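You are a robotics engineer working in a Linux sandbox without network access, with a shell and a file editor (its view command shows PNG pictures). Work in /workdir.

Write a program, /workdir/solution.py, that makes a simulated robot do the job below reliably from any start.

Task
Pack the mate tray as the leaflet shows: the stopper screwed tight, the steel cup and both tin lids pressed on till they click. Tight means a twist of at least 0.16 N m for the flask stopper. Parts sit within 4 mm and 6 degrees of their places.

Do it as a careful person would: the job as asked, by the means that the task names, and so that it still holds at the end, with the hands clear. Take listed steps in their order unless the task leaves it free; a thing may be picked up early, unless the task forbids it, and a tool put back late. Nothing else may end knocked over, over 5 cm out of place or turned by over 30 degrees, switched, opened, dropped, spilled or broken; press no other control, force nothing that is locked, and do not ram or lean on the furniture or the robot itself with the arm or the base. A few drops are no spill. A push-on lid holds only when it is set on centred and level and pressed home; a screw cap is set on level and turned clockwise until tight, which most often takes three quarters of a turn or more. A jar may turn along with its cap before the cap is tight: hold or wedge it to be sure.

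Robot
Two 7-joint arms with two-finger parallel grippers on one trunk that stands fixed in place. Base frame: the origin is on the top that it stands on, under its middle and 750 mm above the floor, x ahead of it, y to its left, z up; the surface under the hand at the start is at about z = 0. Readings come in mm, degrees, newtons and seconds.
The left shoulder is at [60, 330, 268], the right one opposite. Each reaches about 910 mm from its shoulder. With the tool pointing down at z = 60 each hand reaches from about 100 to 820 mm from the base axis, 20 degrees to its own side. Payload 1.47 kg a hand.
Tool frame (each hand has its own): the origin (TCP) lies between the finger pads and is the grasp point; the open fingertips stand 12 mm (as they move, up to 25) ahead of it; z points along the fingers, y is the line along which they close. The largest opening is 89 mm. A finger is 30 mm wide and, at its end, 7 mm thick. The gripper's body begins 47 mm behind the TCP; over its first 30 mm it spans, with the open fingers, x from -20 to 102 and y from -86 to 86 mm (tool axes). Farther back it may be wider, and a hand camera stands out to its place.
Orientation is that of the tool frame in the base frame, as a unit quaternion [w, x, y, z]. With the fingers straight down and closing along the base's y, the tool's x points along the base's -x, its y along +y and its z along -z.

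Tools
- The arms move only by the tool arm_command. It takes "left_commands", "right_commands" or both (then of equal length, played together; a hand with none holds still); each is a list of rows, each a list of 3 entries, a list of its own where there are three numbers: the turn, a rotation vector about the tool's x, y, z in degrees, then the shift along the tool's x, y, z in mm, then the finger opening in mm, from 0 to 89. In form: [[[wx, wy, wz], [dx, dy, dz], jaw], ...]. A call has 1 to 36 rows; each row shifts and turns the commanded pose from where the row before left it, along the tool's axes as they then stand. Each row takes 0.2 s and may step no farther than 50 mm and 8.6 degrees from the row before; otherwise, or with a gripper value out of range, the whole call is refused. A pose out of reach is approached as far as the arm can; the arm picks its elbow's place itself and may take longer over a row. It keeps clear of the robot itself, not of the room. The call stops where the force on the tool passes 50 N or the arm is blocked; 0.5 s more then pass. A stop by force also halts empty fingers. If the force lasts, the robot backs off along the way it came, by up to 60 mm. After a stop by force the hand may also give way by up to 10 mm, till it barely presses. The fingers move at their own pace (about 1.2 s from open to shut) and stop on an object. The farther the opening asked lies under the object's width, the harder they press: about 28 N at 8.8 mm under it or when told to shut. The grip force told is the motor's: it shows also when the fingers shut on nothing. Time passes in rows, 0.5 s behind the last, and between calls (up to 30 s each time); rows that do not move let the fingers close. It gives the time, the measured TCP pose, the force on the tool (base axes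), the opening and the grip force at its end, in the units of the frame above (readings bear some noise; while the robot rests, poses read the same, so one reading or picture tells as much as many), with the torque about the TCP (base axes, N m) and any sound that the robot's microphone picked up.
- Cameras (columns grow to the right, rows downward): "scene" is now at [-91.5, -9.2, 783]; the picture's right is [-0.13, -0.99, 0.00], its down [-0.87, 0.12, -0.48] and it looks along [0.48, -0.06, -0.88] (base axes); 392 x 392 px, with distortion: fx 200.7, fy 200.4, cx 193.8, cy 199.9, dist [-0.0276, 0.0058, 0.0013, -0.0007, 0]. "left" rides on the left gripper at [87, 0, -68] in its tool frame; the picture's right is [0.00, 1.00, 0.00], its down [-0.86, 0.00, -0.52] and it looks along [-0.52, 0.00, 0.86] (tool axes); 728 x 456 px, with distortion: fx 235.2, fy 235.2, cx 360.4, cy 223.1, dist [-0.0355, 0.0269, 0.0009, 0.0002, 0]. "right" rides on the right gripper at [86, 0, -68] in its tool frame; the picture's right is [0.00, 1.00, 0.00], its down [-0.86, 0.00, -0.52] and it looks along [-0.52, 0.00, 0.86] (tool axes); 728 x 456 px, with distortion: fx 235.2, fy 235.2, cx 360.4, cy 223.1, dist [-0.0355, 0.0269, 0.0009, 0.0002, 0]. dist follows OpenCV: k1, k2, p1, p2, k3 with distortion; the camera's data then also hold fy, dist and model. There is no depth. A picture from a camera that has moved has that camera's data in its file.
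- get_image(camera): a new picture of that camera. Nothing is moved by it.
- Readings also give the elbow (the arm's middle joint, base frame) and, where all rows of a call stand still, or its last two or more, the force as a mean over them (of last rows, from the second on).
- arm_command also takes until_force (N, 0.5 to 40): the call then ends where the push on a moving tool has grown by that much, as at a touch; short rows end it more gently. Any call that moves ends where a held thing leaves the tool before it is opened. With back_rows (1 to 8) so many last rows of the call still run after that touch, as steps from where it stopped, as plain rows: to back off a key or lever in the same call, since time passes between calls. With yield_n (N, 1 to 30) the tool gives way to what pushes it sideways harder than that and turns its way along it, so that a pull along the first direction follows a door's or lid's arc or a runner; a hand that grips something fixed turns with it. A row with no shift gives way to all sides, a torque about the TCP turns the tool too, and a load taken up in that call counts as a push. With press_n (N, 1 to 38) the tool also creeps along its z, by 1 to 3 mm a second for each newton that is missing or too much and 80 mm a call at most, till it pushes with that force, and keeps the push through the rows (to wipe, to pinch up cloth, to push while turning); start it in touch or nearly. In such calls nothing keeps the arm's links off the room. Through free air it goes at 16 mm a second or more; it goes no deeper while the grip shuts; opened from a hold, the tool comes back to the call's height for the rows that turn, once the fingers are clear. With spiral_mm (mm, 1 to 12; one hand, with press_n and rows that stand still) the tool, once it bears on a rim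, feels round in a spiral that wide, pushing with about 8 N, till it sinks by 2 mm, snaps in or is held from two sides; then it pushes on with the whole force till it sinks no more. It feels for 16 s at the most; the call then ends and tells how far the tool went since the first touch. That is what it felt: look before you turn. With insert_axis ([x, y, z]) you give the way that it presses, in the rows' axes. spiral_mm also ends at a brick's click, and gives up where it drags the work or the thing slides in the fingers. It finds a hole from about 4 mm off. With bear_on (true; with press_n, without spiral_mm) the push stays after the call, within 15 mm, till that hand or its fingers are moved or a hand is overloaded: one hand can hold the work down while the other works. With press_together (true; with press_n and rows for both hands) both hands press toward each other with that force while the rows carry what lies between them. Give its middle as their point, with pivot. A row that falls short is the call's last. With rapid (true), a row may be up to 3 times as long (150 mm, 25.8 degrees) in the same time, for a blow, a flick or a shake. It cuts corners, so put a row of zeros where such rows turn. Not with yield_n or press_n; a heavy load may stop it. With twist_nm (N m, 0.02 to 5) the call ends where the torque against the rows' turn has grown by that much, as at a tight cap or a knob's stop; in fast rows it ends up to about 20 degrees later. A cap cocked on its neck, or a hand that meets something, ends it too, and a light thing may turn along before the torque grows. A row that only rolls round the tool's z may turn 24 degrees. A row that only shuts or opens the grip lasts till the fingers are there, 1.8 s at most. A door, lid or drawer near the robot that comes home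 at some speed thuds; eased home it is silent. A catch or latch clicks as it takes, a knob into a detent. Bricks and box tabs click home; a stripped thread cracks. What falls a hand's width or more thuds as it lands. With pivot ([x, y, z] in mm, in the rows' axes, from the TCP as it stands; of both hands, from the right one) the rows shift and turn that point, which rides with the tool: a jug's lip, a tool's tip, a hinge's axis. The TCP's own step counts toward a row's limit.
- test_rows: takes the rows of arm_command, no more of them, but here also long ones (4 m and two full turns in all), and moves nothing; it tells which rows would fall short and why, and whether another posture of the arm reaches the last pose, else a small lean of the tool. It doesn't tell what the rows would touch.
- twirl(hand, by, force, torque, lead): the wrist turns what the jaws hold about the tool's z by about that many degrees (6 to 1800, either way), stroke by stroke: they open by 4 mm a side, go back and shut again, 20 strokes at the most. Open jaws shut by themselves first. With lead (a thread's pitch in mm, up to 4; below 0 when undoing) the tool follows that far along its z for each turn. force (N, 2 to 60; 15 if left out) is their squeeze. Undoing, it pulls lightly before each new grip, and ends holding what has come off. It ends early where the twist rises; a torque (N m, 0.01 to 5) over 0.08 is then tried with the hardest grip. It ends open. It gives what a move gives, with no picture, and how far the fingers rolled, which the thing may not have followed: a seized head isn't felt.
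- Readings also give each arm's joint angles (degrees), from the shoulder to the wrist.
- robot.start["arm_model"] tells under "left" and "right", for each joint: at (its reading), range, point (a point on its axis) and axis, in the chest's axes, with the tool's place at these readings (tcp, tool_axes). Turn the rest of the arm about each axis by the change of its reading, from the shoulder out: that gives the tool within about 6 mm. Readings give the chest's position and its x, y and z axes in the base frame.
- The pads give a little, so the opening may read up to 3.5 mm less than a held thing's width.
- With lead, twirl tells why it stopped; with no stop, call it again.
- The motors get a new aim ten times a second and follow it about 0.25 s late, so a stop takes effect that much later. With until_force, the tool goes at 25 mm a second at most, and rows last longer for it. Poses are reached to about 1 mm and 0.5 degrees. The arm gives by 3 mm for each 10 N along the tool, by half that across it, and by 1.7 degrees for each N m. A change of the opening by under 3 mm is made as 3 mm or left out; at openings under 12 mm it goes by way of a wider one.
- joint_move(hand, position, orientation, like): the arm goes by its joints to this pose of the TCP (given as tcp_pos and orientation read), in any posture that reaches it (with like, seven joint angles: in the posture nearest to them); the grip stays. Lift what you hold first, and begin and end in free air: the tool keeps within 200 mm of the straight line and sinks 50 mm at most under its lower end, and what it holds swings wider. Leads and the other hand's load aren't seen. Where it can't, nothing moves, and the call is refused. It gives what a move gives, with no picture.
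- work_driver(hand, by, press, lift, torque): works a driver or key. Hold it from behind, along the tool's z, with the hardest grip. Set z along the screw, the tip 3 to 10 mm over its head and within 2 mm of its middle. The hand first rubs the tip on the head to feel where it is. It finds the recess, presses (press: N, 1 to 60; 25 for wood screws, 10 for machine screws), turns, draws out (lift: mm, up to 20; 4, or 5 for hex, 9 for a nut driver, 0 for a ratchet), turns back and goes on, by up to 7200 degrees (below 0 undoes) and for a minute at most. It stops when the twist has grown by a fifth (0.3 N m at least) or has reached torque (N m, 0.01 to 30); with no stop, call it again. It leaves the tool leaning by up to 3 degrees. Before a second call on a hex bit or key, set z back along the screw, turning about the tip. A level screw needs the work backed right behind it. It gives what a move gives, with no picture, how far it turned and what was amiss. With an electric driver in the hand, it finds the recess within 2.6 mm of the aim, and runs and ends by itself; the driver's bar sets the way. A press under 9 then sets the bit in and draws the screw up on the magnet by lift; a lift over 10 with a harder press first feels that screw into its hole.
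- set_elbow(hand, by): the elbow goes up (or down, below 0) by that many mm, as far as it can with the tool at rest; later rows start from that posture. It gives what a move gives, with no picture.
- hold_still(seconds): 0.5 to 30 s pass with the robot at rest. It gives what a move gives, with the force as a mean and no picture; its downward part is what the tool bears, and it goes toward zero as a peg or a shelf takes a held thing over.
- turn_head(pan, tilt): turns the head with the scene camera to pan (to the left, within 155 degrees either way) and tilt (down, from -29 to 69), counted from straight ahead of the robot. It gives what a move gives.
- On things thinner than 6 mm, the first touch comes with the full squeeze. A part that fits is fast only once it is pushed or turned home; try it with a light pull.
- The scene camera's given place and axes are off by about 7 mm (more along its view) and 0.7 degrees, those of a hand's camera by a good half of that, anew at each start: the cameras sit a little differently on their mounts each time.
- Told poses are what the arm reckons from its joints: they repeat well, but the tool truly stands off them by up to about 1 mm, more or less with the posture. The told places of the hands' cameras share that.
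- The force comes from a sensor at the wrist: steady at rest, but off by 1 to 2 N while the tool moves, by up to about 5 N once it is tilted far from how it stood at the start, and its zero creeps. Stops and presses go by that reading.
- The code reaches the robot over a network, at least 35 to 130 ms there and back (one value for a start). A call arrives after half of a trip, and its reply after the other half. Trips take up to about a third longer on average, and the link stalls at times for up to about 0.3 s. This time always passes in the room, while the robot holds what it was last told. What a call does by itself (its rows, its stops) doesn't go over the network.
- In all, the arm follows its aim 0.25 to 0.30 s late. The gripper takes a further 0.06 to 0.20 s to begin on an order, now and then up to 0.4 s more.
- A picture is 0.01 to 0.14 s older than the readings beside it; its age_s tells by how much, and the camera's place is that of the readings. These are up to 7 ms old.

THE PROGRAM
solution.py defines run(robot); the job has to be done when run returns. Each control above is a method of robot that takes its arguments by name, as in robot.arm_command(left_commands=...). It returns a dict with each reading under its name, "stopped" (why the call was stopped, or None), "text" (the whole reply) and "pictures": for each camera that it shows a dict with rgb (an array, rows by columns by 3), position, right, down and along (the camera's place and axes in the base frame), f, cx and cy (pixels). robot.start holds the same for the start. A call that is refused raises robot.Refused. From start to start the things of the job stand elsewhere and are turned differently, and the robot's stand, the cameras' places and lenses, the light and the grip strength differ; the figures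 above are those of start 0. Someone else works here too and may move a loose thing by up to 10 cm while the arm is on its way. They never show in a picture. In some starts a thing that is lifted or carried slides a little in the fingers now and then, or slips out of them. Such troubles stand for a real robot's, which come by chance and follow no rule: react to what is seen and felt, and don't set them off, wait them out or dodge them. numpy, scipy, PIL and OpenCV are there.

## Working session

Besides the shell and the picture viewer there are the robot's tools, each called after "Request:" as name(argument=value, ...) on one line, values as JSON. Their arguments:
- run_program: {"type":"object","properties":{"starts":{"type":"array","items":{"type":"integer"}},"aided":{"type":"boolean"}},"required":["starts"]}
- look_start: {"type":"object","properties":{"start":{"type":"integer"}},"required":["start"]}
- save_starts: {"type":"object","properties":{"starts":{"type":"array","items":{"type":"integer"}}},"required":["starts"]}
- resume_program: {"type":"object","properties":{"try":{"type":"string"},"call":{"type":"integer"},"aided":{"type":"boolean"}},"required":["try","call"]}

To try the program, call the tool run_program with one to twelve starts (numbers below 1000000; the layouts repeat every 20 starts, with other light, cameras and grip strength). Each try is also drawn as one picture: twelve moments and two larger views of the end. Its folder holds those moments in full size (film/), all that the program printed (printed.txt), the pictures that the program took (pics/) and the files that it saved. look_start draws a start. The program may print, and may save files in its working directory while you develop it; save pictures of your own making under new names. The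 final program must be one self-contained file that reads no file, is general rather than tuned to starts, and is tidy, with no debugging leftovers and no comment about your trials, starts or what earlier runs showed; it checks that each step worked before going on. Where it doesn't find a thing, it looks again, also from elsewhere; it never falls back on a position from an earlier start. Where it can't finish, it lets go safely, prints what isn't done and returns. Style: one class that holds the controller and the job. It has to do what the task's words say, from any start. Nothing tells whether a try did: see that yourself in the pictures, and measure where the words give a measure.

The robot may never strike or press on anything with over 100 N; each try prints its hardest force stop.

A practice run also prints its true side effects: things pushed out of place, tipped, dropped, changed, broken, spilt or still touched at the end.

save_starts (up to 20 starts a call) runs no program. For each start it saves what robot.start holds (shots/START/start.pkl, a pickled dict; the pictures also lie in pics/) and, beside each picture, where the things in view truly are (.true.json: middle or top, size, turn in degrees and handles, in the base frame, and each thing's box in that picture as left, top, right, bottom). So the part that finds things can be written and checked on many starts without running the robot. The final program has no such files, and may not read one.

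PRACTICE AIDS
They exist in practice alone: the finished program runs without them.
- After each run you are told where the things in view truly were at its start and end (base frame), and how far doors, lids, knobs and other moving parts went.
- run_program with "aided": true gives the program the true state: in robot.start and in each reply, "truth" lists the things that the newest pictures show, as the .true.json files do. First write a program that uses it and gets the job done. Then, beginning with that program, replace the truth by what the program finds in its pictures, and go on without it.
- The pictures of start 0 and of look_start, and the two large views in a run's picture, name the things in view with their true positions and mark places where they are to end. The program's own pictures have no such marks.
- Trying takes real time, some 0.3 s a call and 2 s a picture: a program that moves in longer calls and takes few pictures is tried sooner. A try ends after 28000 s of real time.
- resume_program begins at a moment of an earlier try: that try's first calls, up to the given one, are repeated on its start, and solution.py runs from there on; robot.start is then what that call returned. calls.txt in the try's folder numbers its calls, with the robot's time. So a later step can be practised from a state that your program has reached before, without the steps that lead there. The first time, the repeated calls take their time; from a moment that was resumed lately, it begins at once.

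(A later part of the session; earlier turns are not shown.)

View /workdir/v/a.png

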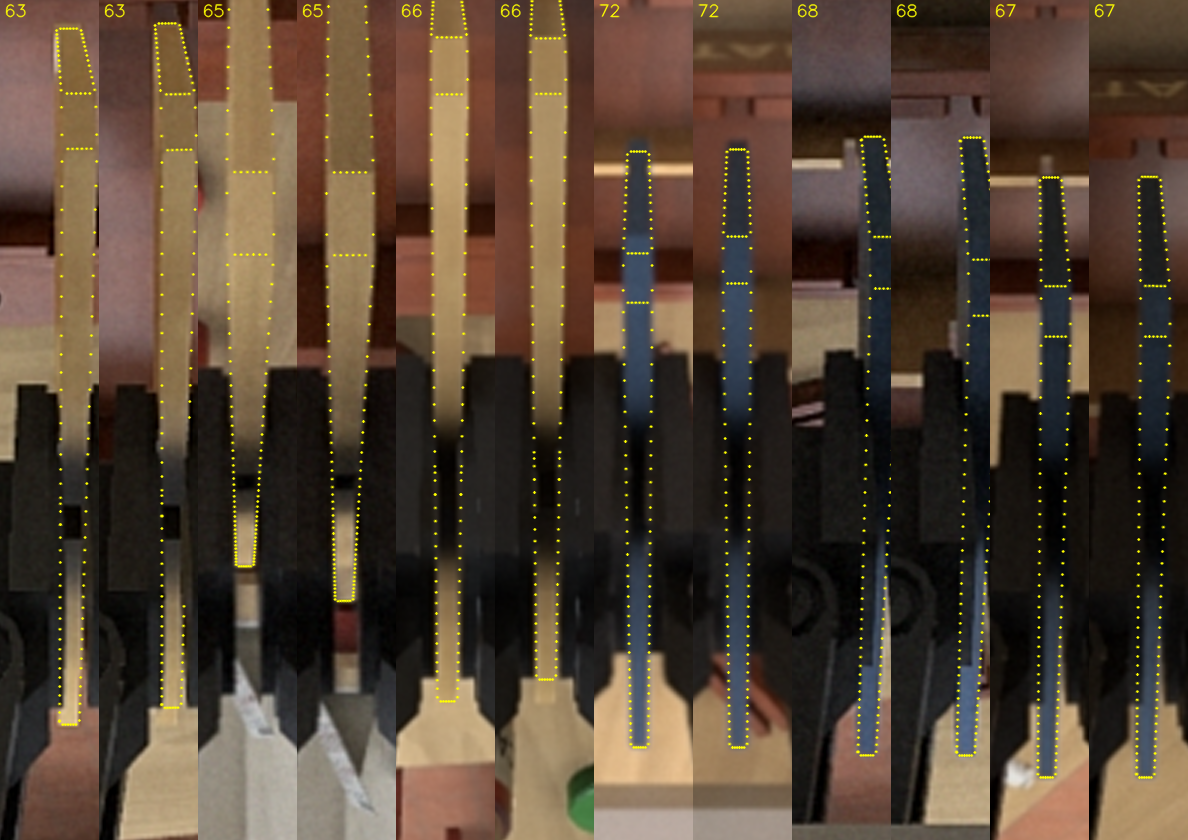

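```bash
cd /workdir; ls; wc -l src/*.py; cat src/1_geometry.py src/2_things.py
```

```text
dev
pics
runs
shots
solution.py
src
start0
tools
v
  171 src/1_geometry.py
  254 src/2_things.py
  110 src/3_arms.py
  148 src/4_seeing.py
  150 src/5_finding.py
  515 src/6_robot.py
  372 src/7_job.py
 1720 total
"""Packs the mate tray as its leaflet shows.

The parts are found by their colours and measured by fitting their edges in the
hand cameras' pictures. Lengths are in mm and angles in degrees; a pose is a
4 x 4 matrix, and a part's origin lies in the middle of its foot.
"""
from functools import lru_cache
from types import SimpleNamespace as Record

import cv2
import numpy as np
from scipy.optimize import least_squares
from scipy.spatial.transform import Rotation


# ---------------------------------------------------------------- geometry

def pose(x=0.0, y=0.0, z=0.0, rx=0.0, ry=0.0, rz=0.0):
    """The pose with this shift and this rotation vector."""
    matrix = np.eye(4)
    matrix[:3, :3] = cv2.Rodrigues(np.radians([rx, ry, rz], dtype=float))[0]
    matrix[:3, 3] = x, y, z
    return matrix


def apply(matrix, points):
    return np.asarray(points, float) @ matrix[:3, :3].T + matrix[:3, 3]


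def inverse(matrix):
    return np.linalg.inv(matrix)


def turn_of(matrix):
    return Rotation.from_matrix(matrix[:3, :3]).as_rotvec(degrees=True)


def yaw_of(matrix):
    return np.degrees(np.arctan2(matrix[1, 0], matrix[0, 0]))


def lean_of(matrix):
    return np.degrees(np.arccos(np.clip(matrix[2, 2], -1, 1)))


def wrap(angle, period=360.0):
    return (angle + period / 2) % period - period / 2


def gap_between(first, second):
    """The level distance between two poses."""
    return np.linalg.norm(first[:2, 3] - second[:2, 3])


def box(x0, x1, y0, y1, z0, z1):
    """A solid is: whether it is round, its middle, and its half sizes."""
    return [0, (x0 + x1) / 2, (y0 + y1) / 2, (z0 + z1) / 2,
            abs(x1 - x0) / 2, abs(y1 - y0) / 2, abs(z1 - z0) / 2]


def drum(radius, z0, z1):
    return [1, 0, 0, (z0 + z1) / 2, radius, radius, (z1 - z0) / 2]


def dot(first, second):
    return np.einsum("...i,...i", first, second)


def distance_to(solids, points):
    """The signed distance from each point to the nearest of the solids."""
    offset = np.abs(points.T[:, None] - solids.T[1:4, :, None])
    over, is_round = offset - solids.T[4:7, :, None], solids[:, 0] > 0
    over[0, is_round] = np.hypot(*offset[:2, is_round]) - solids[is_round, 4:5]
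    over[1, is_round] = -1e3
    return (np.linalg.norm(np.maximum(over, 0), axis=0) + np.minimum(over.max(0), 0)).min(0)


def hidden_by(solids, eye, points, grow):
    """Which sight lines from the eye to the points pass through the solids."""
    start, half = (eye - solids[:, 1:4]).T[..., None], solids.T[4:7, :, None] + grow
    ray = (points - eye + 1e-9).T.copy()[:, None]
    first, second = (-half - start) / ray, (half - start) / ray
    enter, leave = np.minimum(first, second).max(0), np.maximum(first, second).min(0)
    square = (ray[:2] ** 2).sum(0)
    nearest = -(start[:2] * ray[:2]).sum(0) / square
    chord = nearest ** 2 - ((start[:2] ** 2).sum(0) - half[0] ** 2) / square
    chord = np.where(solids[:, :1] > 0, np.sqrt(np.maximum(chord, 0)), np.inf)
    enter, leave = np.maximum(enter, nearest - chord), np.minimum(leave, nearest + chord)
    return ((enter < leave) & (enter < 1) & (leave > 0)).any(0)


def skin_of(solids, pitch):
    """Points all over the solids' surfaces."""
    points = []
    for is_round, *numbers in solids:
        middle, half = np.array(numbers[:3]), np.array(numbers[3:])
        axes = [np.linspace(-1, 1, int(np.ceil(2 * h / pitch)) + 1) for h in half]
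        unit = np.stack(np.meshgrid(*axes), -1).reshape(-1, 3)
        unit = unit[np.abs(unit).max(1) > 0.999]
        if is_round:
            radius = np.maximum(np.hypot(unit[:, 0], unit[:, 1]), 1e-9)
            unit[:, :2] *= (np.abs(unit[:, :2]).max(1) / radius)[:, None]
        points.append(middle + unit * half)
    return np.vstack(points)


def line(start, end, pitch=3.0):
    """An edge is a list of points, each with the edge's direction there."""
    start, end = np.array(start, float), np.array(end, float)
    length = np.linalg.norm(end - start)
    count = max(int(length / pitch), 1)
    points = start + np.outer((np.arange(count) + 0.5) / count, end - start)
    return np.c_[points, np.tile((end - start) / length, (count, 1))]


def loop(*corners):
    return np.vstack([line(a, b) for a, b in zip(corners, corners[1:] + corners[:1])])


def frame(x0, x1, y0, y1, z):
    return loop((x0, y0, z), (x1, y0, z), (x1, y1, z), (x0, y1, z))


def ring(radius, z, x=0.0, y=0.0):
    angle = np.linspace(0, 2 * np.pi, max(int(2.2 * radius), 20), endpoint=False)
    cos, sin, zero = np.cos(angle), np.sin(angle), 0 * angle
    return np.c_[x + radius * cos, y + radius * sin, z + zero, -sin, cos, zero]


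def patch(radius, z0, z1, first, last):
    """The outline of a label on a drum, between two angles."""
    rim = [(radius * np.cos(angle), radius * np.sin(angle)) for angle in np.radians(np.linspace(first, last, 14))]
    return loop(*[(x, y, z0) for x, y in rim], *[(x, y, z1) for x, y in reversed(rim)])


def flank_edges(flank, eye):
    """The two outlines of a drum's flank (radius, lowest z, highest z), as seen from the eye."""
    radius, low, high = flank
    share = radius / max(np.hypot(eye[0], eye[1]), 1e-6)
    if share > 0.97:
        return []
    angles = np.arctan2(eye[1], eye[0]) + np.arccos(share) * np.array([-1, 1])
    return [line((x, y, low), (x, y, high)) for x, y in zip(radius * np.cos(angles), radius * np.sin(angles))]


def belly_edges(belly, eye):
    """The outline of an ellipsoid (radius, half height, middle, lowest z, highest z), as seen from the eye."""
    radius, half, middle, low, high = belly
    stretch = np.array([radius, radius, half])
    toward = (eye - (0, 0, middle)) / stretch
    distance = np.linalg.norm(toward)
    circle = ring(radius, 0) @ np.kron(np.eye(2), np.linalg.svd([toward])[2][::-1])
    points = (circle[:, :3] / radius * np.sqrt(1 - distance ** -2) + toward / distance ** 2) * stretch + (0, 0, middle)
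    return [np.c_[points, circle[:, 3:] * stretch / radius][(points[:, 2] > low) & (points[:, 2] < high)]]


def project(lens, camera, points):
    """The pixels at which a camera at this pose shows the points."""
    local = camera[:3, :3].T @ points.reshape(-1, 3).T - (camera[:3, 3] @ camera[:3, :3])[:, None]
    x, y = np.clip(local[:2] / np.maximum(local[2], 1e-3), -9, 9).reshape(2, *points.shape[:-1])
    fx, fy, cx, cy, k1, k2, p1, p2, k3 = lens
    square = x * x + y * y
    gain = 1 + square * (k1 + square * (k2 + square * k3))
    return np.stack([fx * (x * gain + 2 * p1 * x * y + p2 * (square + 2 * x * x)) + cx,
                     fy * (y * gain + p1 * (square + 2 * y * y) + 2 * p2 * x * y) + cy], -1)


def sample(image, pixels):
    """The image's values at a two-dimensional array of pixels; zero outside of it."""
    return cv2.remap(image, np.clip(pixels, -9, 9999).astype(np.float32), None, cv2.INTER_LINEAR)


# ---------------------------------------------------------------- the things

def shape(solids, edges=(), flanks=(), spots=None, repeat=0, pitch=12.0, **more):
    """A thing's model.

    solids: what it takes up; edges, flanks: the lines that a picture shows of it;
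    spots: for each of its colours, points that show it; repeat: the turn after
    which it looks the same, 0 for a round thing.
    """
    solids = np.array(solids, float)
    low, high = (solids[:, 1:4] - solids[:, 4:]).min(0), (solids[:, 1:4] + solids[:, 4:]).max(0)
    return Record(solids=solids, skin=skin_of(solids, pitch), low=low, high=high, middle=(low + high) / 2,
                  edges=list(edges), flanks=flanks, repeat=repeat,
                  spots={colour: np.vstack(points) for colour, points in (spots or {}).items()}, **more)


def dots(radius, z, up=1.0, out=0.0, count=8, x=0.0):
    """A circle of spots; each is a point and the way that it faces."""
    angle = np.linspace(0, 2 * np.pi, count, endpoint=False)
    cos, sin, one = np.cos(angle), np.sin(angle), np.ones(count)
    return np.c_[x + radius * cos, radius * sin, z * one, out * cos, out * sin, up * one]


def girdle(radius, *heights, count=8, x=0.0):
    return np.vstack([dots(radius, z, 0, 1, count, x) for z in heights])


def grid(xs, ys, z, facing=(0, 0, 1)):
    return np.array([(x, y, z, *facing) for x in xs for y in ys], float)


def fence(x, y, z, up=0.0):
    """Spots that face outward from the four sides of a rectangle."""
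    shares = np.array([-0.8, 0, 0.8])
    return np.vstack([spots for side in (-1, 1) for spots in (grid([side * x], shares * y, z, (side, 0, up)),
                                                              grid(shares * x, [side * y], z, (0, side, up)))])


def ground(radius):
    return [dots(radius + 10, 0, 0.3, 1, 12)]


def tray_shape():
    return shape(
        [box(-88, 88, -72, 72, 0, 8), box(-88, -78, -72, 72, 0, 44), box(46, 88, -72, 72, 0, 44),
         box(-88, 88, -72, -62, 0, 44), box(-88, 88, 62, 72, 0, 44)],
        [frame(-87.9, 87.9, -71.9, 71.9, 44), frame(-78, 46, -62, 62, 44),
         ring(6.7, 44, 73, 32), ring(6.7, 44, 73, -32)],
        spots={"cherry": [grid((-82, 82), (-66, 0, 66), 44), grid((-40, 0, 40), (-66, 66), 44), fence(88, 72, 10)],
               "table": [fence(98, 82, 0, 0.3)]}, repeat=360)


def divider_shape(colour, notched, grip_x):
    faces = [loop((-66, y, 2), (-66, y, 41), (-61, y, 46), (61, y, 46), (66, y, 41), (66, y, 2),
                  (64, y, 0), (-64, y, 0)) for y in (-2, 2)]
    notch = [line((x, y, 23), (x, y, notched), 1.5) for x in (-2.4, 2.4) for y in (-2, 2)]
    ends = [line((side * x, -1.6, z), (side * x, 1.6, z), 0.5) for x, z in ((61, 46), (66, 41), (66, 2))
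            for side in (-1, 1)]
    return shape([box(-66, 66, -2, 2, 0, 41), box(-61, 61, -2, 2, 0, 46)], faces + notch + ends,
                 spots={colour: [grid((-60, -36, -12, 12, 36, 60), [2 * side], z, (0, side, 0))
                                 for side in (-1, 1) for z in (5, 23, 40)]},
                 repeat=180, width=4, grip=(grip_x, 53), jaw=22, pinch=(46, 23))


def tin_shape(colour, filling):
    labels = girdle(28.6, 54, 66, count=24)
    return shape([drum(28.5, 0, 78), drum(25.5, 78, 87)],
                 [ring(25.5, 87.3), ring(23.55, 87.7), ring(28.6, 77.8), ring(28.6, 0.4),
                  patch(28.6, 51.3, 68.6, 37, 143), patch(28.6, 51.3, 68.6, -143, -37)],
                 [(28.5, 2, 77)],
                 {colour: [girdle(28.5, 8, 38), dots(20, 0, -1), labels[np.abs(labels[:, 4]) < 0.55]],
                  filling: [dots(12, 86, 1, 0, 5)], "label": [labels[np.abs(labels[:, 4]) > 0.65]],
                  "table": ground(28.5)},
                 repeat=180, width=57, grip=(0, 80), jaw=80, pinch=(57, 30))


def lid_shape(colour):
    return shape([drum(28.4, 0, 12), drum(8, 12, 26)],
                 [ring(28.3, 11.7), ring(7.9, 25.1), ring(28.3, 0.2)],
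                 spots={colour: [dots(23, 12, count=12), dots(4, 26, count=3), dots(23, 2, -1, count=12)],
                        "table": ground(28.4)},
                 width=16, grip=(0, 40), jaw=40, pinch=(57, -2))


def leaflet_shape():
    face = [grid(xs, [-96 + 0.577 * z], z, (0, -0.87, 0.5))
            for xs, z in (((-200, -130, -60, 0, 60, 130, 200), 7), ((-203, -90, 10, 203), 50), ((-203, 203), 110))]
    beside = [grid((-200, -130, -60, 0, 60, 130, 200), [-108], 0),
              *(grid([222 * side], (-90, -50), 0, (side, -1, 0.3)) for side in (-1, 1))]
    return shape([box(-210, 210, -96 + 0.577 * z, 96, 0, z + 22) for z in range(0, 265, 22)],
                 spots={"white": face, "table": beside}, repeat=360)


def parked_arm_shape(side):
    return shape([box(-50, 50, 0, 110 * side, 215, 430), box(-65, 60, -50, 50, 300, 650),
                  box(-40, 110, -100, 100, 490, 650), box(100, 560, -90, 90, 320, 700)], repeat=360, pitch=30)


SHAPES = {
    "tray": tray_shape(),
    "pale divider": divider_shape("pale", 46, 0),
    "blue divider": divider_shape("blue", 0, -23),
    "gourd": shape([drum(20.5, 0, 10), drum(25, 10, 58), drum(27.5, 18, 52), drum(29, 28, 42), drum(24, 58, 75)],
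                   [ring(24, 75.7), ring(20.3, 75.3), ring(24.1, 62.3)],
                   [(28.8, 49.5, 32.3, 2, 60)],
                   {"orange": [girdle(25, 14), girdle(28.8, 32), girdle(26.5, 50), dots(12, 0, -1)],
                    "black": [dots(12, 75, count=5)], "table": ground(29)},
                   width=48, grip=(0, 81), jaw=76, pinch=(58, 30)),
    "sugar tin": tin_shape("red", "white"),
    "yerba tin": tin_shape("green", "leaf"),
    "sugar lid": lid_shape("red"),
    "yerba lid": lid_shape("green"),
    "flask": shape([drum(29, 0, 129), drum(24, 129, 152)],
                   [ring(24, 151.8), ring(29.1, 128), ring(29.1, 1), ring(15.4, 150.2)],
                   [(29, 3, 127)],
                   {"teal": [girdle(29, 10, 45, 80, 118), dots(20, 0, -1)],
                    "white": [dots(19.5, 152)], "table": ground(29)},
                   width=58, grip=(0, 132), jaw=82, pinch=(58, 62)),
    "stopper": shape([drum(14.3, 0, 12), drum(18.6, 12, 27.5)],
                     [ring(18.6, 26.6), ring(8.1, 28.4), ring(14.3, 0.5), ring(18.6, 12.5)],
                     spots={"black": [dots(14, 27), girdle(18.6, 20)], "red": [dots(3, 28, count=4)],
                            "table": ground(18.6)},
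                     width=38, grip=(0, 38), jaw=62, pinch=(29, -4)),
    "cup": shape([drum(27.2, 0, 34)], [ring(26.7, 35)], [(27.1, 1, 33)],
                 {"steel": [dots(22, 35, count=12), dots(9, 35, count=4), dots(22, 0, -1, count=12)],
                  "table": ground(27.2)},
                 width=55, grip=(0, 36), jaw=80, pinch=(55, -3)),
    "brush": shape([drum(6, 0, 41), drum(1.5, 41, 72), drum(6.2, 72, 128)],
                   [ring(6.4, 126.6), ring(6.4, 74), ring(6.2, 39.4), ring(5.9, 2)],
                   [(6.5, 74, 126), (6, 2, 40)],
                   {"yellow": [girdle(4, 78, 93, 108, 123, count=4)]},
                   width=13, grip=(0, 112), jaw=36, pinch=(12, 26)),
    "straw": shape([drum(5.8, 0, 41), drum(3.5, 41, 140), drum(6, 102, 120), box(-4, 4, -8, 3, 140, 159)],
                   [ring(5.7, 119.3), ring(5.6, 102), ring(5.6, 39.6), ring(5.5, 1)],
                   [(5.8, 103, 119), (3.25, 42, 101), (3.4, 121, 132), (5.6, 1, 39)],
                   {"brass": [girdle(3, 106, 116, count=4)]}, repeat=360, width=12, grip=(0, 120), jaw=36, pinch=(12, 26)),
    "block": shape([box(-50, 50, -25, 25, 0, 40)], [frame(-50, 50, -25, 25, 40)],
                   spots={"cherry": [grid((-44, -8, 8, 44), (-19, 19), 40), fence(50, 25, 10)],
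                          "table": [fence(60, 35, 0, 0.3)]}, repeat=360),
    "stand": shape([box(-55, 55, -34, 34, 0, 6)]
                   + [box(-55, 55, y - 3.1, y + 3.1, 0, 17) for y in (-26, -14, 14, 26)],
                   [frame(-55, 55, y - 3.1, y + 3.1, 17) for y in (-26, -14, 14, 26)]
                   + [frame(-55, 55, -34, 34, z) for z in (0.5, 6)],
                   spots={"shaded": [grid((-48, -16, 16, 48), (-28, 0, 28), 12)], "table": [fence(66, 45, 0, 0.3)]},
                   repeat=360),
    "leaflet": leaflet_shape(),
    "carton": shape([box(-65, 65, -30, 30, 0, 105)],
                    spots={"carton": [grid((-58, -20, 20, 58), (-23, 23), 105), fence(65, 30, 12), fence(65, 30, 92)],
                           "table": [fence(75, 40, 0, 0.3)]}, repeat=180),
    "mast": shape([drum(52, 0, 60), box(-70, 25, -25, 25, 0, 130), box(-110, 5, -20, 20, 0, 600)],
                  repeat=360),
    "left base": shape([drum(64, 0, 12), drum(50, 0, 330), box(-85, 0, -22, 22, 0, 60)], repeat=360),
    "left arm": parked_arm_shape(-1),
    "right arm": parked_arm_shape(1),
    "wall": shape([box(-900, 900, 0, 20, 0, 600)], repeat=360, pitch=300),
}
SHAPES["right base"] = SHAPES["left base"]

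# The leaflet's steps: each part, what takes it, its place there, and how deep it goes in.
STEPS = {
    "pale divider": ("tray", pose(-16, 0, 8), 36),
    "blue divider": ("tray", pose(-16, 0, 8, rz=90), 46),
    "gourd": ("tray", pose(-48, -32, 8), 46),
    "sugar tin": ("tray", pose(16, -32, 8), 46),
    "yerba tin": ("tray", pose(16, 32, 8), 46),
    "sugar lid": ("sugar tin", pose(z=78), 10),
    "yerba lid": ("yerba tin", pose(z=78), 10),
    "flask": ("tray", pose(-48, 32, 8), 46),
    "stopper": ("flask", pose(z=140), 12),
    "cup": ("flask", pose(z=137), 32),
    "brush": ("tray", pose(73, 32, 8), 36),
    "straw": ("tray", pose(73, -32, 8), 36),
}

# The parts that can't stand alone, and their places in their holders.
HOLDERS = {
    "pale divider": ("stand", pose(0, -20, 6), 11),
    "blue divider": ("stand", pose(0, 20, 6), 11),
    "brush": ("block", pose(27, 0, 6), 34),
    "straw": ("block", pose(-27, 0, 6), 34),
}

# What is to be found on the table; large things come first, so that they aren't taken for small ones.
LOOSE = ("leaflet", "tray", "carton", "flask", "sugar tin", "yerba tin", "gourd", "block", "stand",
         "sugar lid", "yerba lid", "stopper", "cup")

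# How far over its place a part may come to rest before it is fastened.
SEATED = {"sugar lid": 6, "yerba lid": 6, "stopper": 10.5, "cup": 8}


def finger_reach(opening):
    """How far the fingertips stand ahead of the TCP."""
    return np.interp(opening, (0, 16, 38, 57, 70, 80, 89), (25, 25.3, 24, 21.5, 18.5, 15.3, 12))


@lru_cache(maxsize=None)
def gripper_shape(opening):
    """Fingers, links, body and camera in the tool's frame; the camera comes last."""
    tip, half = finger_reach(opening), opening / 2
    elbow_y, elbow_z = np.interp(opening, (0, 57, 89), (52, 77, 87)), np.interp(opening, (0, 57, 89), (-36, -52, -68))
    solids = []
    for side in (-1, 1):
        solids += [box(-15.5, 15.5, side * half, side * (half + 7), tip - 42, tip),
                   box(-9, 9, side * half, side * (half + 14), tip - 42, tip - 8),
                   box(-15, 15, side * half, side * (half + 19), tip - 58, tip - 38),
                   box(-8, 8, side * half, side * (half + elbow_y + 19) / 2, tip - 60, (tip - 38 + elbow_z) / 2 + 3),
                   box(-8, 8, side * half, side * elbow_y, elbow_z - 20, elbow_z + 6)]
    return shape(solids + [box(-22, 22, -54, 54, -80, -47), box(-38, 38, -54, 54, -200, -80),
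                           box(-60, -30, -22, 22, -122, -76), box(30, 104, -23, 23, -125, -60)], repeat=360)


def room_around(model, place, others, most=30.0):
    """The least distance from a shape to the other (shape, pose) pairs; below zero where they overlap."""
    skin = apply(place, model.skin)
    for other, where in others:
        local = apply(inverse(where), skin)
        if np.maximum(local.min(0) - other.high, other.low - local.max(0)).max() < most:
            most = min(most, distance_to(other.solids, local).min(),
                       distance_to(model.solids, apply(inverse(place) @ where, other.skin)).min())
    return most


def grips_of(name, tilt):
    """The tool's poses for holding a part from above, in the part's frame."""
    model = SHAPES[name]
    tip, (x, z) = finger_reach(model.width), model.grip
    return [pose(rz=yaw) @ pose(x, 0, z - tip + abs(tilt) / 10, ry=tilt) @ DOWN
            @ pose(np.clip(tilt / 3, -9, 9), 0, -tip) for yaw in range(0, 360, 180 if "divider" in name else 15)]


def righted(name, place):
    """A part's pose once it is gripped from above: the fingers stand a leaning divider up."""
    if "divider" not in name or lean_of(place) > 35:
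        return place
    return place @ pose(z=42, rx=-np.degrees(np.arctan2(place[2, 1], place[2, 2]))) @ pose(z=-42)



def pinches_of(name, place):
    """The tool's poses for picking up a part that has fallen over, in the part's frame, and its width there."""
    (width, height), flat = SHAPES[name].pinch, "divider" in name
    axis, pinches = place[:3, 0 if flat else 2], []
    for turn in range(0, 360, 180 if abs(axis[2]) < 0.98 else 15):
        level = pose(rz=np.degrees(np.arctan2(axis[1], axis[0])) + turn)
        if flat:
            width = np.abs(level[:3, 1] @ place[:3, 1:3]) @ (4, 46)
        for point in apply(place, [(x, 0, height) for x in ((-40, 40) if flat else (0,))]):
            for tilt in (0,) if flat else (0, -15, 15, -30, 30):
                tool = pose(*point) @ level @ pose(ry=tilt) @ DOWN
                bite = min((point[2] - 0.7 - 15.5 * abs(tool[2, 0])) / -tool[2, 2], 24 if flat else 12)
                if bite > 0:
                    pinches.append(inverse(place) @ tool @ pose(z=bite - finger_reach(width)))
    return pinches, width
```

```bash
cd /workdir; cat src/3_arms.py src/4_seeing.py src/5_finding.py
```

```text
# ---------------------------------------------------------------- the arms

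DOWN = pose(ry=180)
OTHER = {"left": "right", "right": "left"}


def pose_from(position, axes):
    matrix = pose(*position)
    left, _, right = np.linalg.svd(np.transpose(axes))
    matrix[:3, :3] = left @ right
    return matrix


def arm_of(start, hand):
    model = start["arm_model"][hand]
    chest = pose_from(start["chest position"], start["chest axes"])
    axes = np.array(model["axis"])
    return Record(chest=chest, tool=pose_from(model["tcp"], model["tool_axes"]),
                  points=np.array(model["point"]), axes=axes / np.linalg.norm(axes, axis=1)[:, None],
                  at=np.array(model["at"]), base=apply(chest, model["point"][0]) * (1, 1, 0),
                  side=1 if hand == "right" else -1)


def posture(arm, angles):
    """The tool's pose, and the joints' points and axes, at these joint angles."""
    carried, points, axes = arm.chest, [], []
    for point, axis, change in zip(arm.points, arm.axes, angles - arm.at):
        points.append(apply(carried, point))
        axes.append(carried[:3, :3] @ axis)
        turn = pose(0, 0, 0, *(axis * change))
        turn[:3, 3] = point - turn[:3, :3] @ point
        carried = carried @ turn
    return carried @ arm.tool, np.array(points), np.array(axes)


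def bearing_of(arm, target):
    """The direction from the arm's base to a pose."""
    x, y, _ = target[:3, 3] - arm.base
    return np.degrees(np.arctan2(y, x))


def around(arm, bearing, radius, height, turn=180.0):
    """A downward tool pose around the arm's base; a turn of 180 has the camera outward."""
    return pose(*arm.base, rz=bearing) @ pose(radius, 0, height, rz=turn) @ DOWN


def angles_for(arm, target, spare=0.0):
    """The joint angles that reach a pose with the elbow up, or None."""
    bearing, free = bearing_of(arm, target), [0, 1, 3, 4, 5, 6]
    yaw = np.degrees(np.arctan2(-target[0, 1], target[1, 1]))
    angles = np.array([arm.side * bearing, 0, 0, 110, 0, 70, arm.side * (bearing - yaw) - 165])
    for _ in range(25):
        tool, points, axes = posture(arm, angles)
        error = np.r_[target[:3, 3] - tool[:3, 3], 200 * np.radians(turn_of(target @ inverse(tool)))]
        if np.linalg.norm(error) < 0.2:
            angles[6] = wrap(angles[6])
            low, high = (-165, -105, -90, 40, -130, -80, -170), (165, 105, 90, 179, 130, 168, 170)
            return angles if np.all((angles - spare > low) & (angles + spare < high)) else None
        slope = np.vstack([np.cross(axes, tool[:3, 3] - points).T, 200 * axes.T])[:, free]
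        step = np.degrees(np.linalg.solve(slope.T @ slope + 20 * np.eye(6), slope.T @ error))
        angles[free] += step * min(1, 25 / np.abs(step).max())
    return None


def links_of(arm, angles):
    """Points along the middle of the upper arm, the forearm and the wrist."""
    points = posture(arm, angles)[1]
    return np.vstack([np.linspace(points[a], points[b], 6) for a, b in ((1, 3), (3, 4), (4, 6))])


def rows_between(start, goal, jaw, step, turn_step=8.0):
    """The rows that carry the tool straight from one pose to another."""
    turn, shift = turn_of(inverse(start) @ goal), goal[:3, 3] - start[:3, 3]
    count = int(np.ceil(max(np.linalg.norm(shift) / step, np.linalg.norm(turn) / turn_step, 1)))
    return [[(turn / count).tolist(),
             ((start @ pose(0, 0, 0, *(turn * index / count)))[:3, :3].T @ shift / count).tolist(), jaw]
            for index in range(count)]


def raised(matrix, by):
    return pose(z=by) @ matrix


def at_height(matrix, height):
    return raised(matrix, height - matrix[2, 3])


def upright(matrix, pivot):
    """The pose, tipped about the pivot till its z points up."""
    axis = np.cross(matrix[:3, 2], (0, 0, 1))
    turn = axis / max(np.linalg.norm(axis), 1e-9) * lean_of(matrix)
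    return pose(*pivot, *turn) @ pose(*-pivot) @ matrix


def give_of(arm, angles):
    """How far the tool is pushed from its aim by each newton from below."""
    tool, points, axes = posture(arm, angles)
    levers = np.cross(axes, tool[:3, 3] - points)[:4]
    return levers.T @ (levers[:, 2] * (0.9e-6, 1.1e-6, 1.0e-6, 1.5e-6)) + (0, 0, 0.25)


def meeting(side, first, second, roll):
    """The pose of a part in the air at which two grips on it come from the two arms; side is the first one's."""
    across = side * (first[:3, 2] - second[:3, 2])
    ahead = np.cross(across, 0.01 * first[:3, 0] - first[:3, 2] - second[:3, 2])
    axes = np.array([ahead, across, np.cross(ahead, across)])
    turn = pose_from((0, 0, 0), (axes / np.linalg.norm(axes, axis=1)[:, None]).T)
    return pose(380, 0, 320, ry=roll) @ turn @ pose(*-(first[:3, 3] + second[:3, 3]) / 2)


# ---------------------------------------------------------------- measuring by edges

MOUNT_LEEWAY = (2.0, 2.0, 5.0, 0.6, 0.6, 0.6)


def view_of(picture, hand, screens):
    """A picture with its camera; screens are the (shape, pose) of the robot's parts in front of it."""
    told = pose_from(picture["position"], [picture["right"], picture["down"], picture["along"]])
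    image = cv2.GaussianBlur(picture["rgb"].astype(np.float32), (0, 0), 0.7)
    across, down = (cv2.Sobel(image, -1, *order) / 8 for order in ((1, 0), (0, 1)))
    slopes = np.dstack([(across * across).sum(2), (across * down).sum(2), (down * down).sum(2)])
    return Record(hand=hand, told=told, camera=told, image=image, slopes=slopes, screens=screens,
                  lens=(picture["f"], picture["fy"], picture["cx"], picture["cy"], *picture["dist"]))


def in_picture(view, pixels):
    height, width = view.image.shape[:2]
    return ((pixels > 5) & (pixels < (width - 6, 0.88 * height))).all(-1)


def in_sight(view, points, places, own=None):
    """Which points the picture shows, with neither the robot nor a thing in front of them."""
    eye = view.camera[:3, 3]
    seen = in_picture(view, project(view.lens, view.camera, points))
    screens = [(solids, place, 2.0) for solids, place in view.screens]
    screens += [(SHAPES[name].solids, place, -0.8 if name == own else 1.5) for name, place in places.items()]
    for solids, place, grow in screens:
        if seen.any():
            back = inverse(place)
            seen[seen] = ~hidden_by(solids, apply(back, eye), apply(back, points[seen]), grow)
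    return seen


def edges_seen(view, name, places):
    """A thing's edges that a picture shows, in the base frame."""
    model, place = SHAPES[name], places[name]
    eye = apply(inverse(place), view.camera[:3, 3])
    outlines = belly_edges if name == "gourd" else flank_edges
    edges = np.vstack(model.edges + [edge for flank in model.flanks for edge in outlines(flank, eye)])
    if "divider" in name:
        for side in (-8, 8):  # a face that is only grazed shows no edges of its own
            edges = edges[~hidden_by(model.solids, eye + (0, side, 0), edges[:, :3], -0.1)]
    edges = np.c_[apply(place, edges[:, :3]), edges[:, 3:] @ place[:3, :3].T]
    return edges[in_sight(view, edges[:, :3], places, name)]


def trace(view, points, directions):
    """The pixels of edge points, and the edge's direction in the picture."""
    pixels = project(view.lens, view.camera, points)
    along = project(view.lens, view.camera, points + 0.5 * directions) - pixels
    return pixels, along / (np.linalg.norm(along, axis=-1, keepdims=True) + 1e-9)


def lattice(spans, pitches):
    """All shifts and turns within the spans, at these pitches."""
    steps = [np.arange(-(span // pitch), span // pitch + 1) * pitch for span, pitch in zip(spans, pitches)]
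    return np.stack(np.meshgrid(*steps), -1).reshape(-1, 6)


def best_shift(views, name, places, pivot, shifts):
    """A thing's pose after that one of the shifts with which its edges best cover those in the pictures."""
    moves = pivot @ np.array([pose(*shift) for shift in shifts]) @ inverse(pivot)
    scores = -0.1 * np.linalg.norm(shifts, axis=1)
    for view in views:
        edges = edges_seen(view, name, places)
        if len(edges):
            edges = edges[::len(edges) // 150 + 1]
            turns = moves[:, :3, :3].transpose(0, 2, 1)
            pixels, along = trace(view, edges[:, :3] @ turns + moves[:, None, :3, 3], edges[:, 3:] @ turns)
            xx, xy, yy = np.moveaxis(sample(view.slopes, pixels), -1, 0)
            u, v = np.moveaxis(along, -1, 0)
            lengthwise = np.maximum(xx * u * u + 2 * xy * u * v + yy * v * v, 0)
            crosswise = np.sqrt(np.maximum(xx + yy - lengthwise, 0))
            scores += np.maximum((crosswise - 2 * np.sqrt(lengthwise)) / (crosswise + 10), 0).sum(1)
    return moves[scores.argmax()] @ places[name]


def match_edges(view, edges, reach):
    """Where the picture has the edges: each point's offset, whether there is an edge, and how
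    the offset changes as the point moves. Offsets are in pixels, or near the camera in 0.7 mm."""
    pixels, along = trace(view, edges[:, :3], edges[:, 3:])
    unit = np.maximum(0.7 * view.lens[0] / apply(inverse(view.camera), edges[:, :3])[:, 2:], 1)
    normal = along[:, ::-1] * (-1, 1) * unit
    steps = np.arange(-reach - 0.5, reach + 0.51, 0.25)
    probes = pixels[:, None] + steps[:, None] * normal[:, None]
    strip = sum(sample(view.image, probes + side * along[:, None]) for side in (-1, 0, 1)) / 3
    contrast = np.linalg.norm(strip[:, 4:] - strip[:, :-4], axis=2)
    peak, top = contrast.argmax(1), contrast.max(1)
    near = np.abs(np.arange(contrast.shape[1]) - peak[:, None]) <= np.minimum(
        np.minimum(peak, contrast.shape[1] - 1 - peak), 4)[:, None]
    weights = np.maximum(contrast - 0.8 * top[:, None], 0) * near + 1e-9
    offsets = weights @ steps[2:-2] / weights.sum(1)
    found = (peak > 0) & (peak < contrast.shape[1] - 1) & (top > 5)
    gains = np.stack([((project(view.lens, view.camera, edges[:, :3] + 0.1 * axis) - pixels) * normal).sum(1)
                      for axis in np.eye(3)], 1) / (0.1 * unit ** 2)
    return offsets, found, gains


def leverage(pivot, points, gains):
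    """How the offsets change with a shift and a turn about the pivot's axes."""
    local = gains @ pivot[:3, :3]
    return np.c_[local, np.radians(np.cross(apply(inverse(pivot), points), local))]


def fit_edges(views, places, loose, reaches=(2.5, 2, 1.5, 1.5), mounts=None):
    """Moves things in `places` till their edges lie on those in the pictures.

    loose gives for each of them a pivot and how far it may be off about the pivot's
    axes. With mounts, the cameras' seats on the hands are fitted too. Returns for each
    thing how many edge points are in sight and what share of them the pictures confirm.
    """
    keys = list(loose) + list(mounts or ())
    leeway = np.concatenate([loose[key][1] if key in loose else MOUNT_LEEWAY for key in keys]) + 1e-4
    columns = {key: slice(6 * index, 6 * index + 6) for index, key in enumerate(keys)}
    total = np.zeros(len(leeway))
    for reach in reaches:
        slopes, offsets, weights = [np.zeros((0, len(total)))], [np.zeros(0)], [np.zeros(0)]
        counts = {name: np.zeros(2) for name in loose}
        for view in views:
            for name, (pivot, _) in loose.items():
                edges = edges_seen(view, name, places)
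                if len(edges) < 6:
                    continue
                offset, found, gains = match_edges(view, edges, reach)
                counts[name] += len(edges), (found & (np.abs(offset) < 0.8)).sum()
                slope = np.zeros((len(edges), len(total)))
                slope[:, columns[name]] = leverage(pivot, edges[:, :3], gains)
                if view.hand in columns:
                    slope[:, columns[view.hand]] = -leverage(view.camera, edges[:, :3], gains)
                slopes.append(slope[found])
                offsets.append(offset[found])
                weights.append(np.full(found.sum(), 8 * min(1, 60 / len(edges))))
        slopes, offsets, weights = np.vstack(slopes), np.concatenate(offsets), np.concatenate(weights)
        step = np.zeros(len(total))
        for scale in (reach, reach / 2, reach / 4, reach / 4):
            weighted = slopes.T * (weights / (1 + ((offsets - slopes @ step) / scale) ** 2))
            step = np.linalg.solve(weighted @ slopes + np.diag(leeway ** -2.0),
                                   weighted @ offsets - total / leeway ** 2)
        total += step
        for name, (pivot, _) in loose.items():
            places[name] = pivot @ pose(*step[columns[name]]) @ inverse(pivot) @ places[name]
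        for hand in mounts or ():
            mounts[hand] = mounts[hand] @ pose(*step[columns[hand]])
            for view in views:
                view.camera = view.told @ mounts[view.hand]
    return {name: (seen, confirmed / max(seen, 1)) for name, (seen, confirmed) in counts.items()}


# ---------------------------------------------------------------- finding by colours

# Each colour's middle and spread, in the terms of tints_of.
COLOURS = {
    "table": ((0.0, 0.0, -0.2), (0.025, 0.03, 0.3)),
    "black": ((-0.1, 0.15, -1.3), (0.08, 0.12, 0.55)),
    "blue": ((-0.26, 0.4, -0.8), (0.09, 0.11, 0.45)),
    "brass": ((0.16, -0.7, -0.5), (0.12, 0.22, 0.45)),
    "carton": ((0.25, -0.33, -0.4), (0.05, 0.06, 0.4)),
    "cherry": ((0.29, 0.0, -0.5), (0.09, 0.13, 0.45)),
    "green": ((-0.52, -0.25, -0.5), (0.14, 0.14, 0.45)),
    "label": ((-0.05, 0.05, -0.14), (0.09, 0.07, 0.3)),
    "leaf": ((-0.2, -0.2, -0.25), (0.04, 0.05, 0.3)),
    "orange": ((0.24, -0.33, -0.7), (0.06, 0.1, 0.35)),
    "pale": ((0.08, -0.18, -0.3), (0.07, 0.09, 0.6)),
    "red": ((0.66, 0.1, -0.5), (0.14, 0.14, 0.45)),
    "shaded": ((0.25, 0.02, -1.05), (0.13, 0.15, 0.4)),
    "steel": ((-0.15, 0.24, 0.15), (0.05, 0.07, 0.4)),
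    "teal": ((-0.45, 0.17, -0.75), (0.14, 0.09, 0.35)),
    "white": ((-0.16, 0.23, 0.35), (0.04, 0.05, 0.25)),
    "yellow": ((0.13, -0.95, -0.45), (0.07, 0.18, 0.4)),
}
WHOLE_TABLE = (-60, -720), (720, 720)


def area_around(place, reach):
    return np.add(place[:2, 3], [[-reach], [reach]])


def table_colour(views):
    """The table's colour in one camera's pictures."""
    points = np.array([(x, y, 0.0) for x in range(120, 481, 15) for y in range(-390, 391, 15)])
    return np.median(np.vstack([sample(view.image, project(view.lens, view.camera, points)[None])[0]
                                [in_sight(view, points, {})] for view in views]), axis=0)


def tints_of(image, table):
    """A picture's red and blue against its green, and its brightness, all measured from the table's."""
    return cv2.transform(np.log((image + 6) / (table + 6)), np.array([[1, -1, 0], [0, -1, 1], [1 / 3, 1 / 3, 1 / 3]]))


def colour_map(tints, colour):
    """How much each pixel is of that colour, from 0 to 1."""
    middle, spread = np.float32(COLOURS[colour])
    misfit = cv2.transform(tints, np.c_[np.diag(1 / spread), -middle / spread])
    share = 1 / (1 + cv2.pow(dot(misfit, misfit) / 7, 3))
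    return share if colour in ("table", "label") else share * (1 - colour_map(tints, "table"))


def clear_map(view, places):
    """Which pixels show neither the robot nor one of these things."""
    height, width = view.image.shape[:2]
    fx, fy, cx, cy, *distortion = view.lens
    pixels = np.stack(np.meshgrid(np.arange(2.0, width, 4), np.arange(2.0, height, 4)), -1)
    rays = cv2.undistortPoints(pixels.reshape(-1, 1, 2), np.array([[fx, 0, cx], [0, fy, cy], [0, 0, 1]]),
                               np.array(distortion))[:, 0]
    rays = np.c_[rays, np.ones(len(rays))] @ view.camera[:3, :3].T
    ends = view.camera[:3, 3] + rays * (view.camera[2, 3] / np.maximum(-rays[:, 2:], 0.1))
    return cv2.resize(np.float32(in_sight(view, ends, places)).reshape(pixels.shape[:2]), (width, height))


def likeness(views, maps, spots, poses):
    """How well the pictures show each colour at its spots, for a thing at each of the poses."""
    total = np.ones(len(poses))
    for colour, local in spots.items():
        points = local[:, :3] @ poses[:, :3, :3].transpose(0, 2, 1) + poses[:, None, :3, 3]
        facings = local[:, 3:] @ poses[:, :3, :3].transpose(0, 2, 1)
        sums = np.zeros((len(poses), 2)) + len(local) * np.array([25, 125])
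        for view, shares in zip(views, maps[colour]):
            rays = view.camera[:3, 3] - points
            distance = np.sqrt(dot(rays, rays))
            weights = (dot(rays, facings) > 0.15 * distance) * np.minimum(400 / distance, 1) ** 2
            sums += (weights[:, None] @ sample(shares, project(view.lens, view.camera, points)))[:, 0]
        total *= sums[:, 0] / sums[:, 1] + 0.03
    return total ** (1 / len(spots))


def freedom_of(name, fallen):
    """How far a thing may be shifted and turned for each mm that its outline moves."""
    model = SHAPES[name]
    if fallen:
        return np.r_[1, 1, 1, np.full(3, 60 / np.linalg.norm(model.high - model.middle))]
    return np.r_[1, 1, 0, 0, 0, 60 / np.linalg.norm(model.high[:2]) if model.repeat else 0]


def scatter(poses, pivot, shifts):
    """The poses, each shifted and turned about a point of the thing."""
    moved = poses.copy()
    moved[:, :3, :3] = Rotation.from_rotvec(shifts[:, 3:], degrees=True).as_matrix() @ poses[:, :3, :3]
    moved[:, :3, 3] += shifts[:, :3] + (poses - moved)[:, :3, :3] @ pivot
    return moved


def guesses(name, area, fallen, random, count=1000):
    """Random poses in the area: standing on the table, or lying anyhow on or over it."""
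    poses = np.tile(np.eye(4), (count, 1, 1))
    poses[:, :2, 3] = random.uniform(*area, (count, 2))
    if fallen:
        poses[:, :3, :3] = Rotation.from_quat(random.normal(size=(count, 4))).as_matrix()
        poses[:, 2, 3] = 160 * random.random(count) ** 6 - (poses[:, 2, :3] @ SHAPES[name].skin.T).min(1)
    elif SHAPES[name].repeat:
        poses[:, :3, :3] = Rotation.from_rotvec(np.outer(random.uniform(-np.pi, np.pi, count), (0, 0, 1))).as_matrix()
    return poses


def distinct(name, poses, scores, count):
    """The best of the poses that are clearly different from each other."""
    model = SHAPES[name]
    probes = np.array([(0, 0, 0), (0, 0, model.high[2]), (model.high[0] if model.repeat else 0, 0, 0)])
    points = probes @ poses[:, :3, :3].transpose(0, 2, 1) + poses[:, None, :3, 3]
    if model.repeat == 180:
        points[:, 2] = np.abs(points[:, 2] - points[:, 0])
    left, chosen = np.argsort(-scores)[:3000], []
    while len(left) and len(chosen) < count:
        chosen.append(left[0])
        apart = (points[left] - points[left[0]]).reshape(len(left), -1)
        left = left[dot(apart, apart) > 30 ** 2]
    return poses[chosen], scores[chosen]


def search(views, tables, name, spots, area, known, fallen):
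    """The poses in the area at which the pictures best show a thing's colours, with their scores."""
    random, maps = np.random.default_rng(len(views)), {colour: [] for colour in spots}
    for view in views:
        tints, clear = tints_of(view.image, tables[view.hand]), 255 * clear_map(view, known)
        for colour in spots:
            maps[colour].append(np.uint8(np.dstack([colour_map(tints, colour) * clear, clear])))
    count = 30 if fallen else 2 + int(np.prod(np.diff(area, axis=0)) / 40000)
    batches = [guesses(name, area, fallen, random) for _ in range(count)]
    scores = np.concatenate([likeness(views, maps, spots, poses) for poses in batches])
    poses, scores = distinct(name, np.vstack(batches), scores, 100)
    for spread, count in ((12, 50), (9, 25), (6, 12), (4, 8), (3, 6), (2, 4), (1, 4)):
        shifts = random.normal(0, spread, (len(poses), 3000 // max(len(poses), 20), 6)) * freedom_of(name, fallen)
        shifts[:, 0] = 0
        poses = scatter(poses.repeat(shifts.shape[1], 0), SHAPES[name].middle, shifts.reshape(-1, 6))
        poses, scores = distinct(name, poses, likeness(views, maps, spots, poses), count)
    return poses, scores


def refine(views, name, places, fallen):
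    """Moves a thing that was found by its colours onto its edges; tells what share of them is confirmed."""
    random, freedom = np.random.default_rng(0), freedom_of(name, fallen)
    for spread in (4, 3, 2, 1.5, 1):
        pivot = pose(*apply(places[name], SHAPES[name].middle))
        places[name] = best_shift(views, name, places, pivot,
                                  np.vstack([np.zeros(6), random.normal(0, spread, (300, 6))]) * freedom)
    seen, share = fit_edges(views, places, {name: (pivot, 2 * freedom)})[name]
    return share * min(seen / 60, 1)
```

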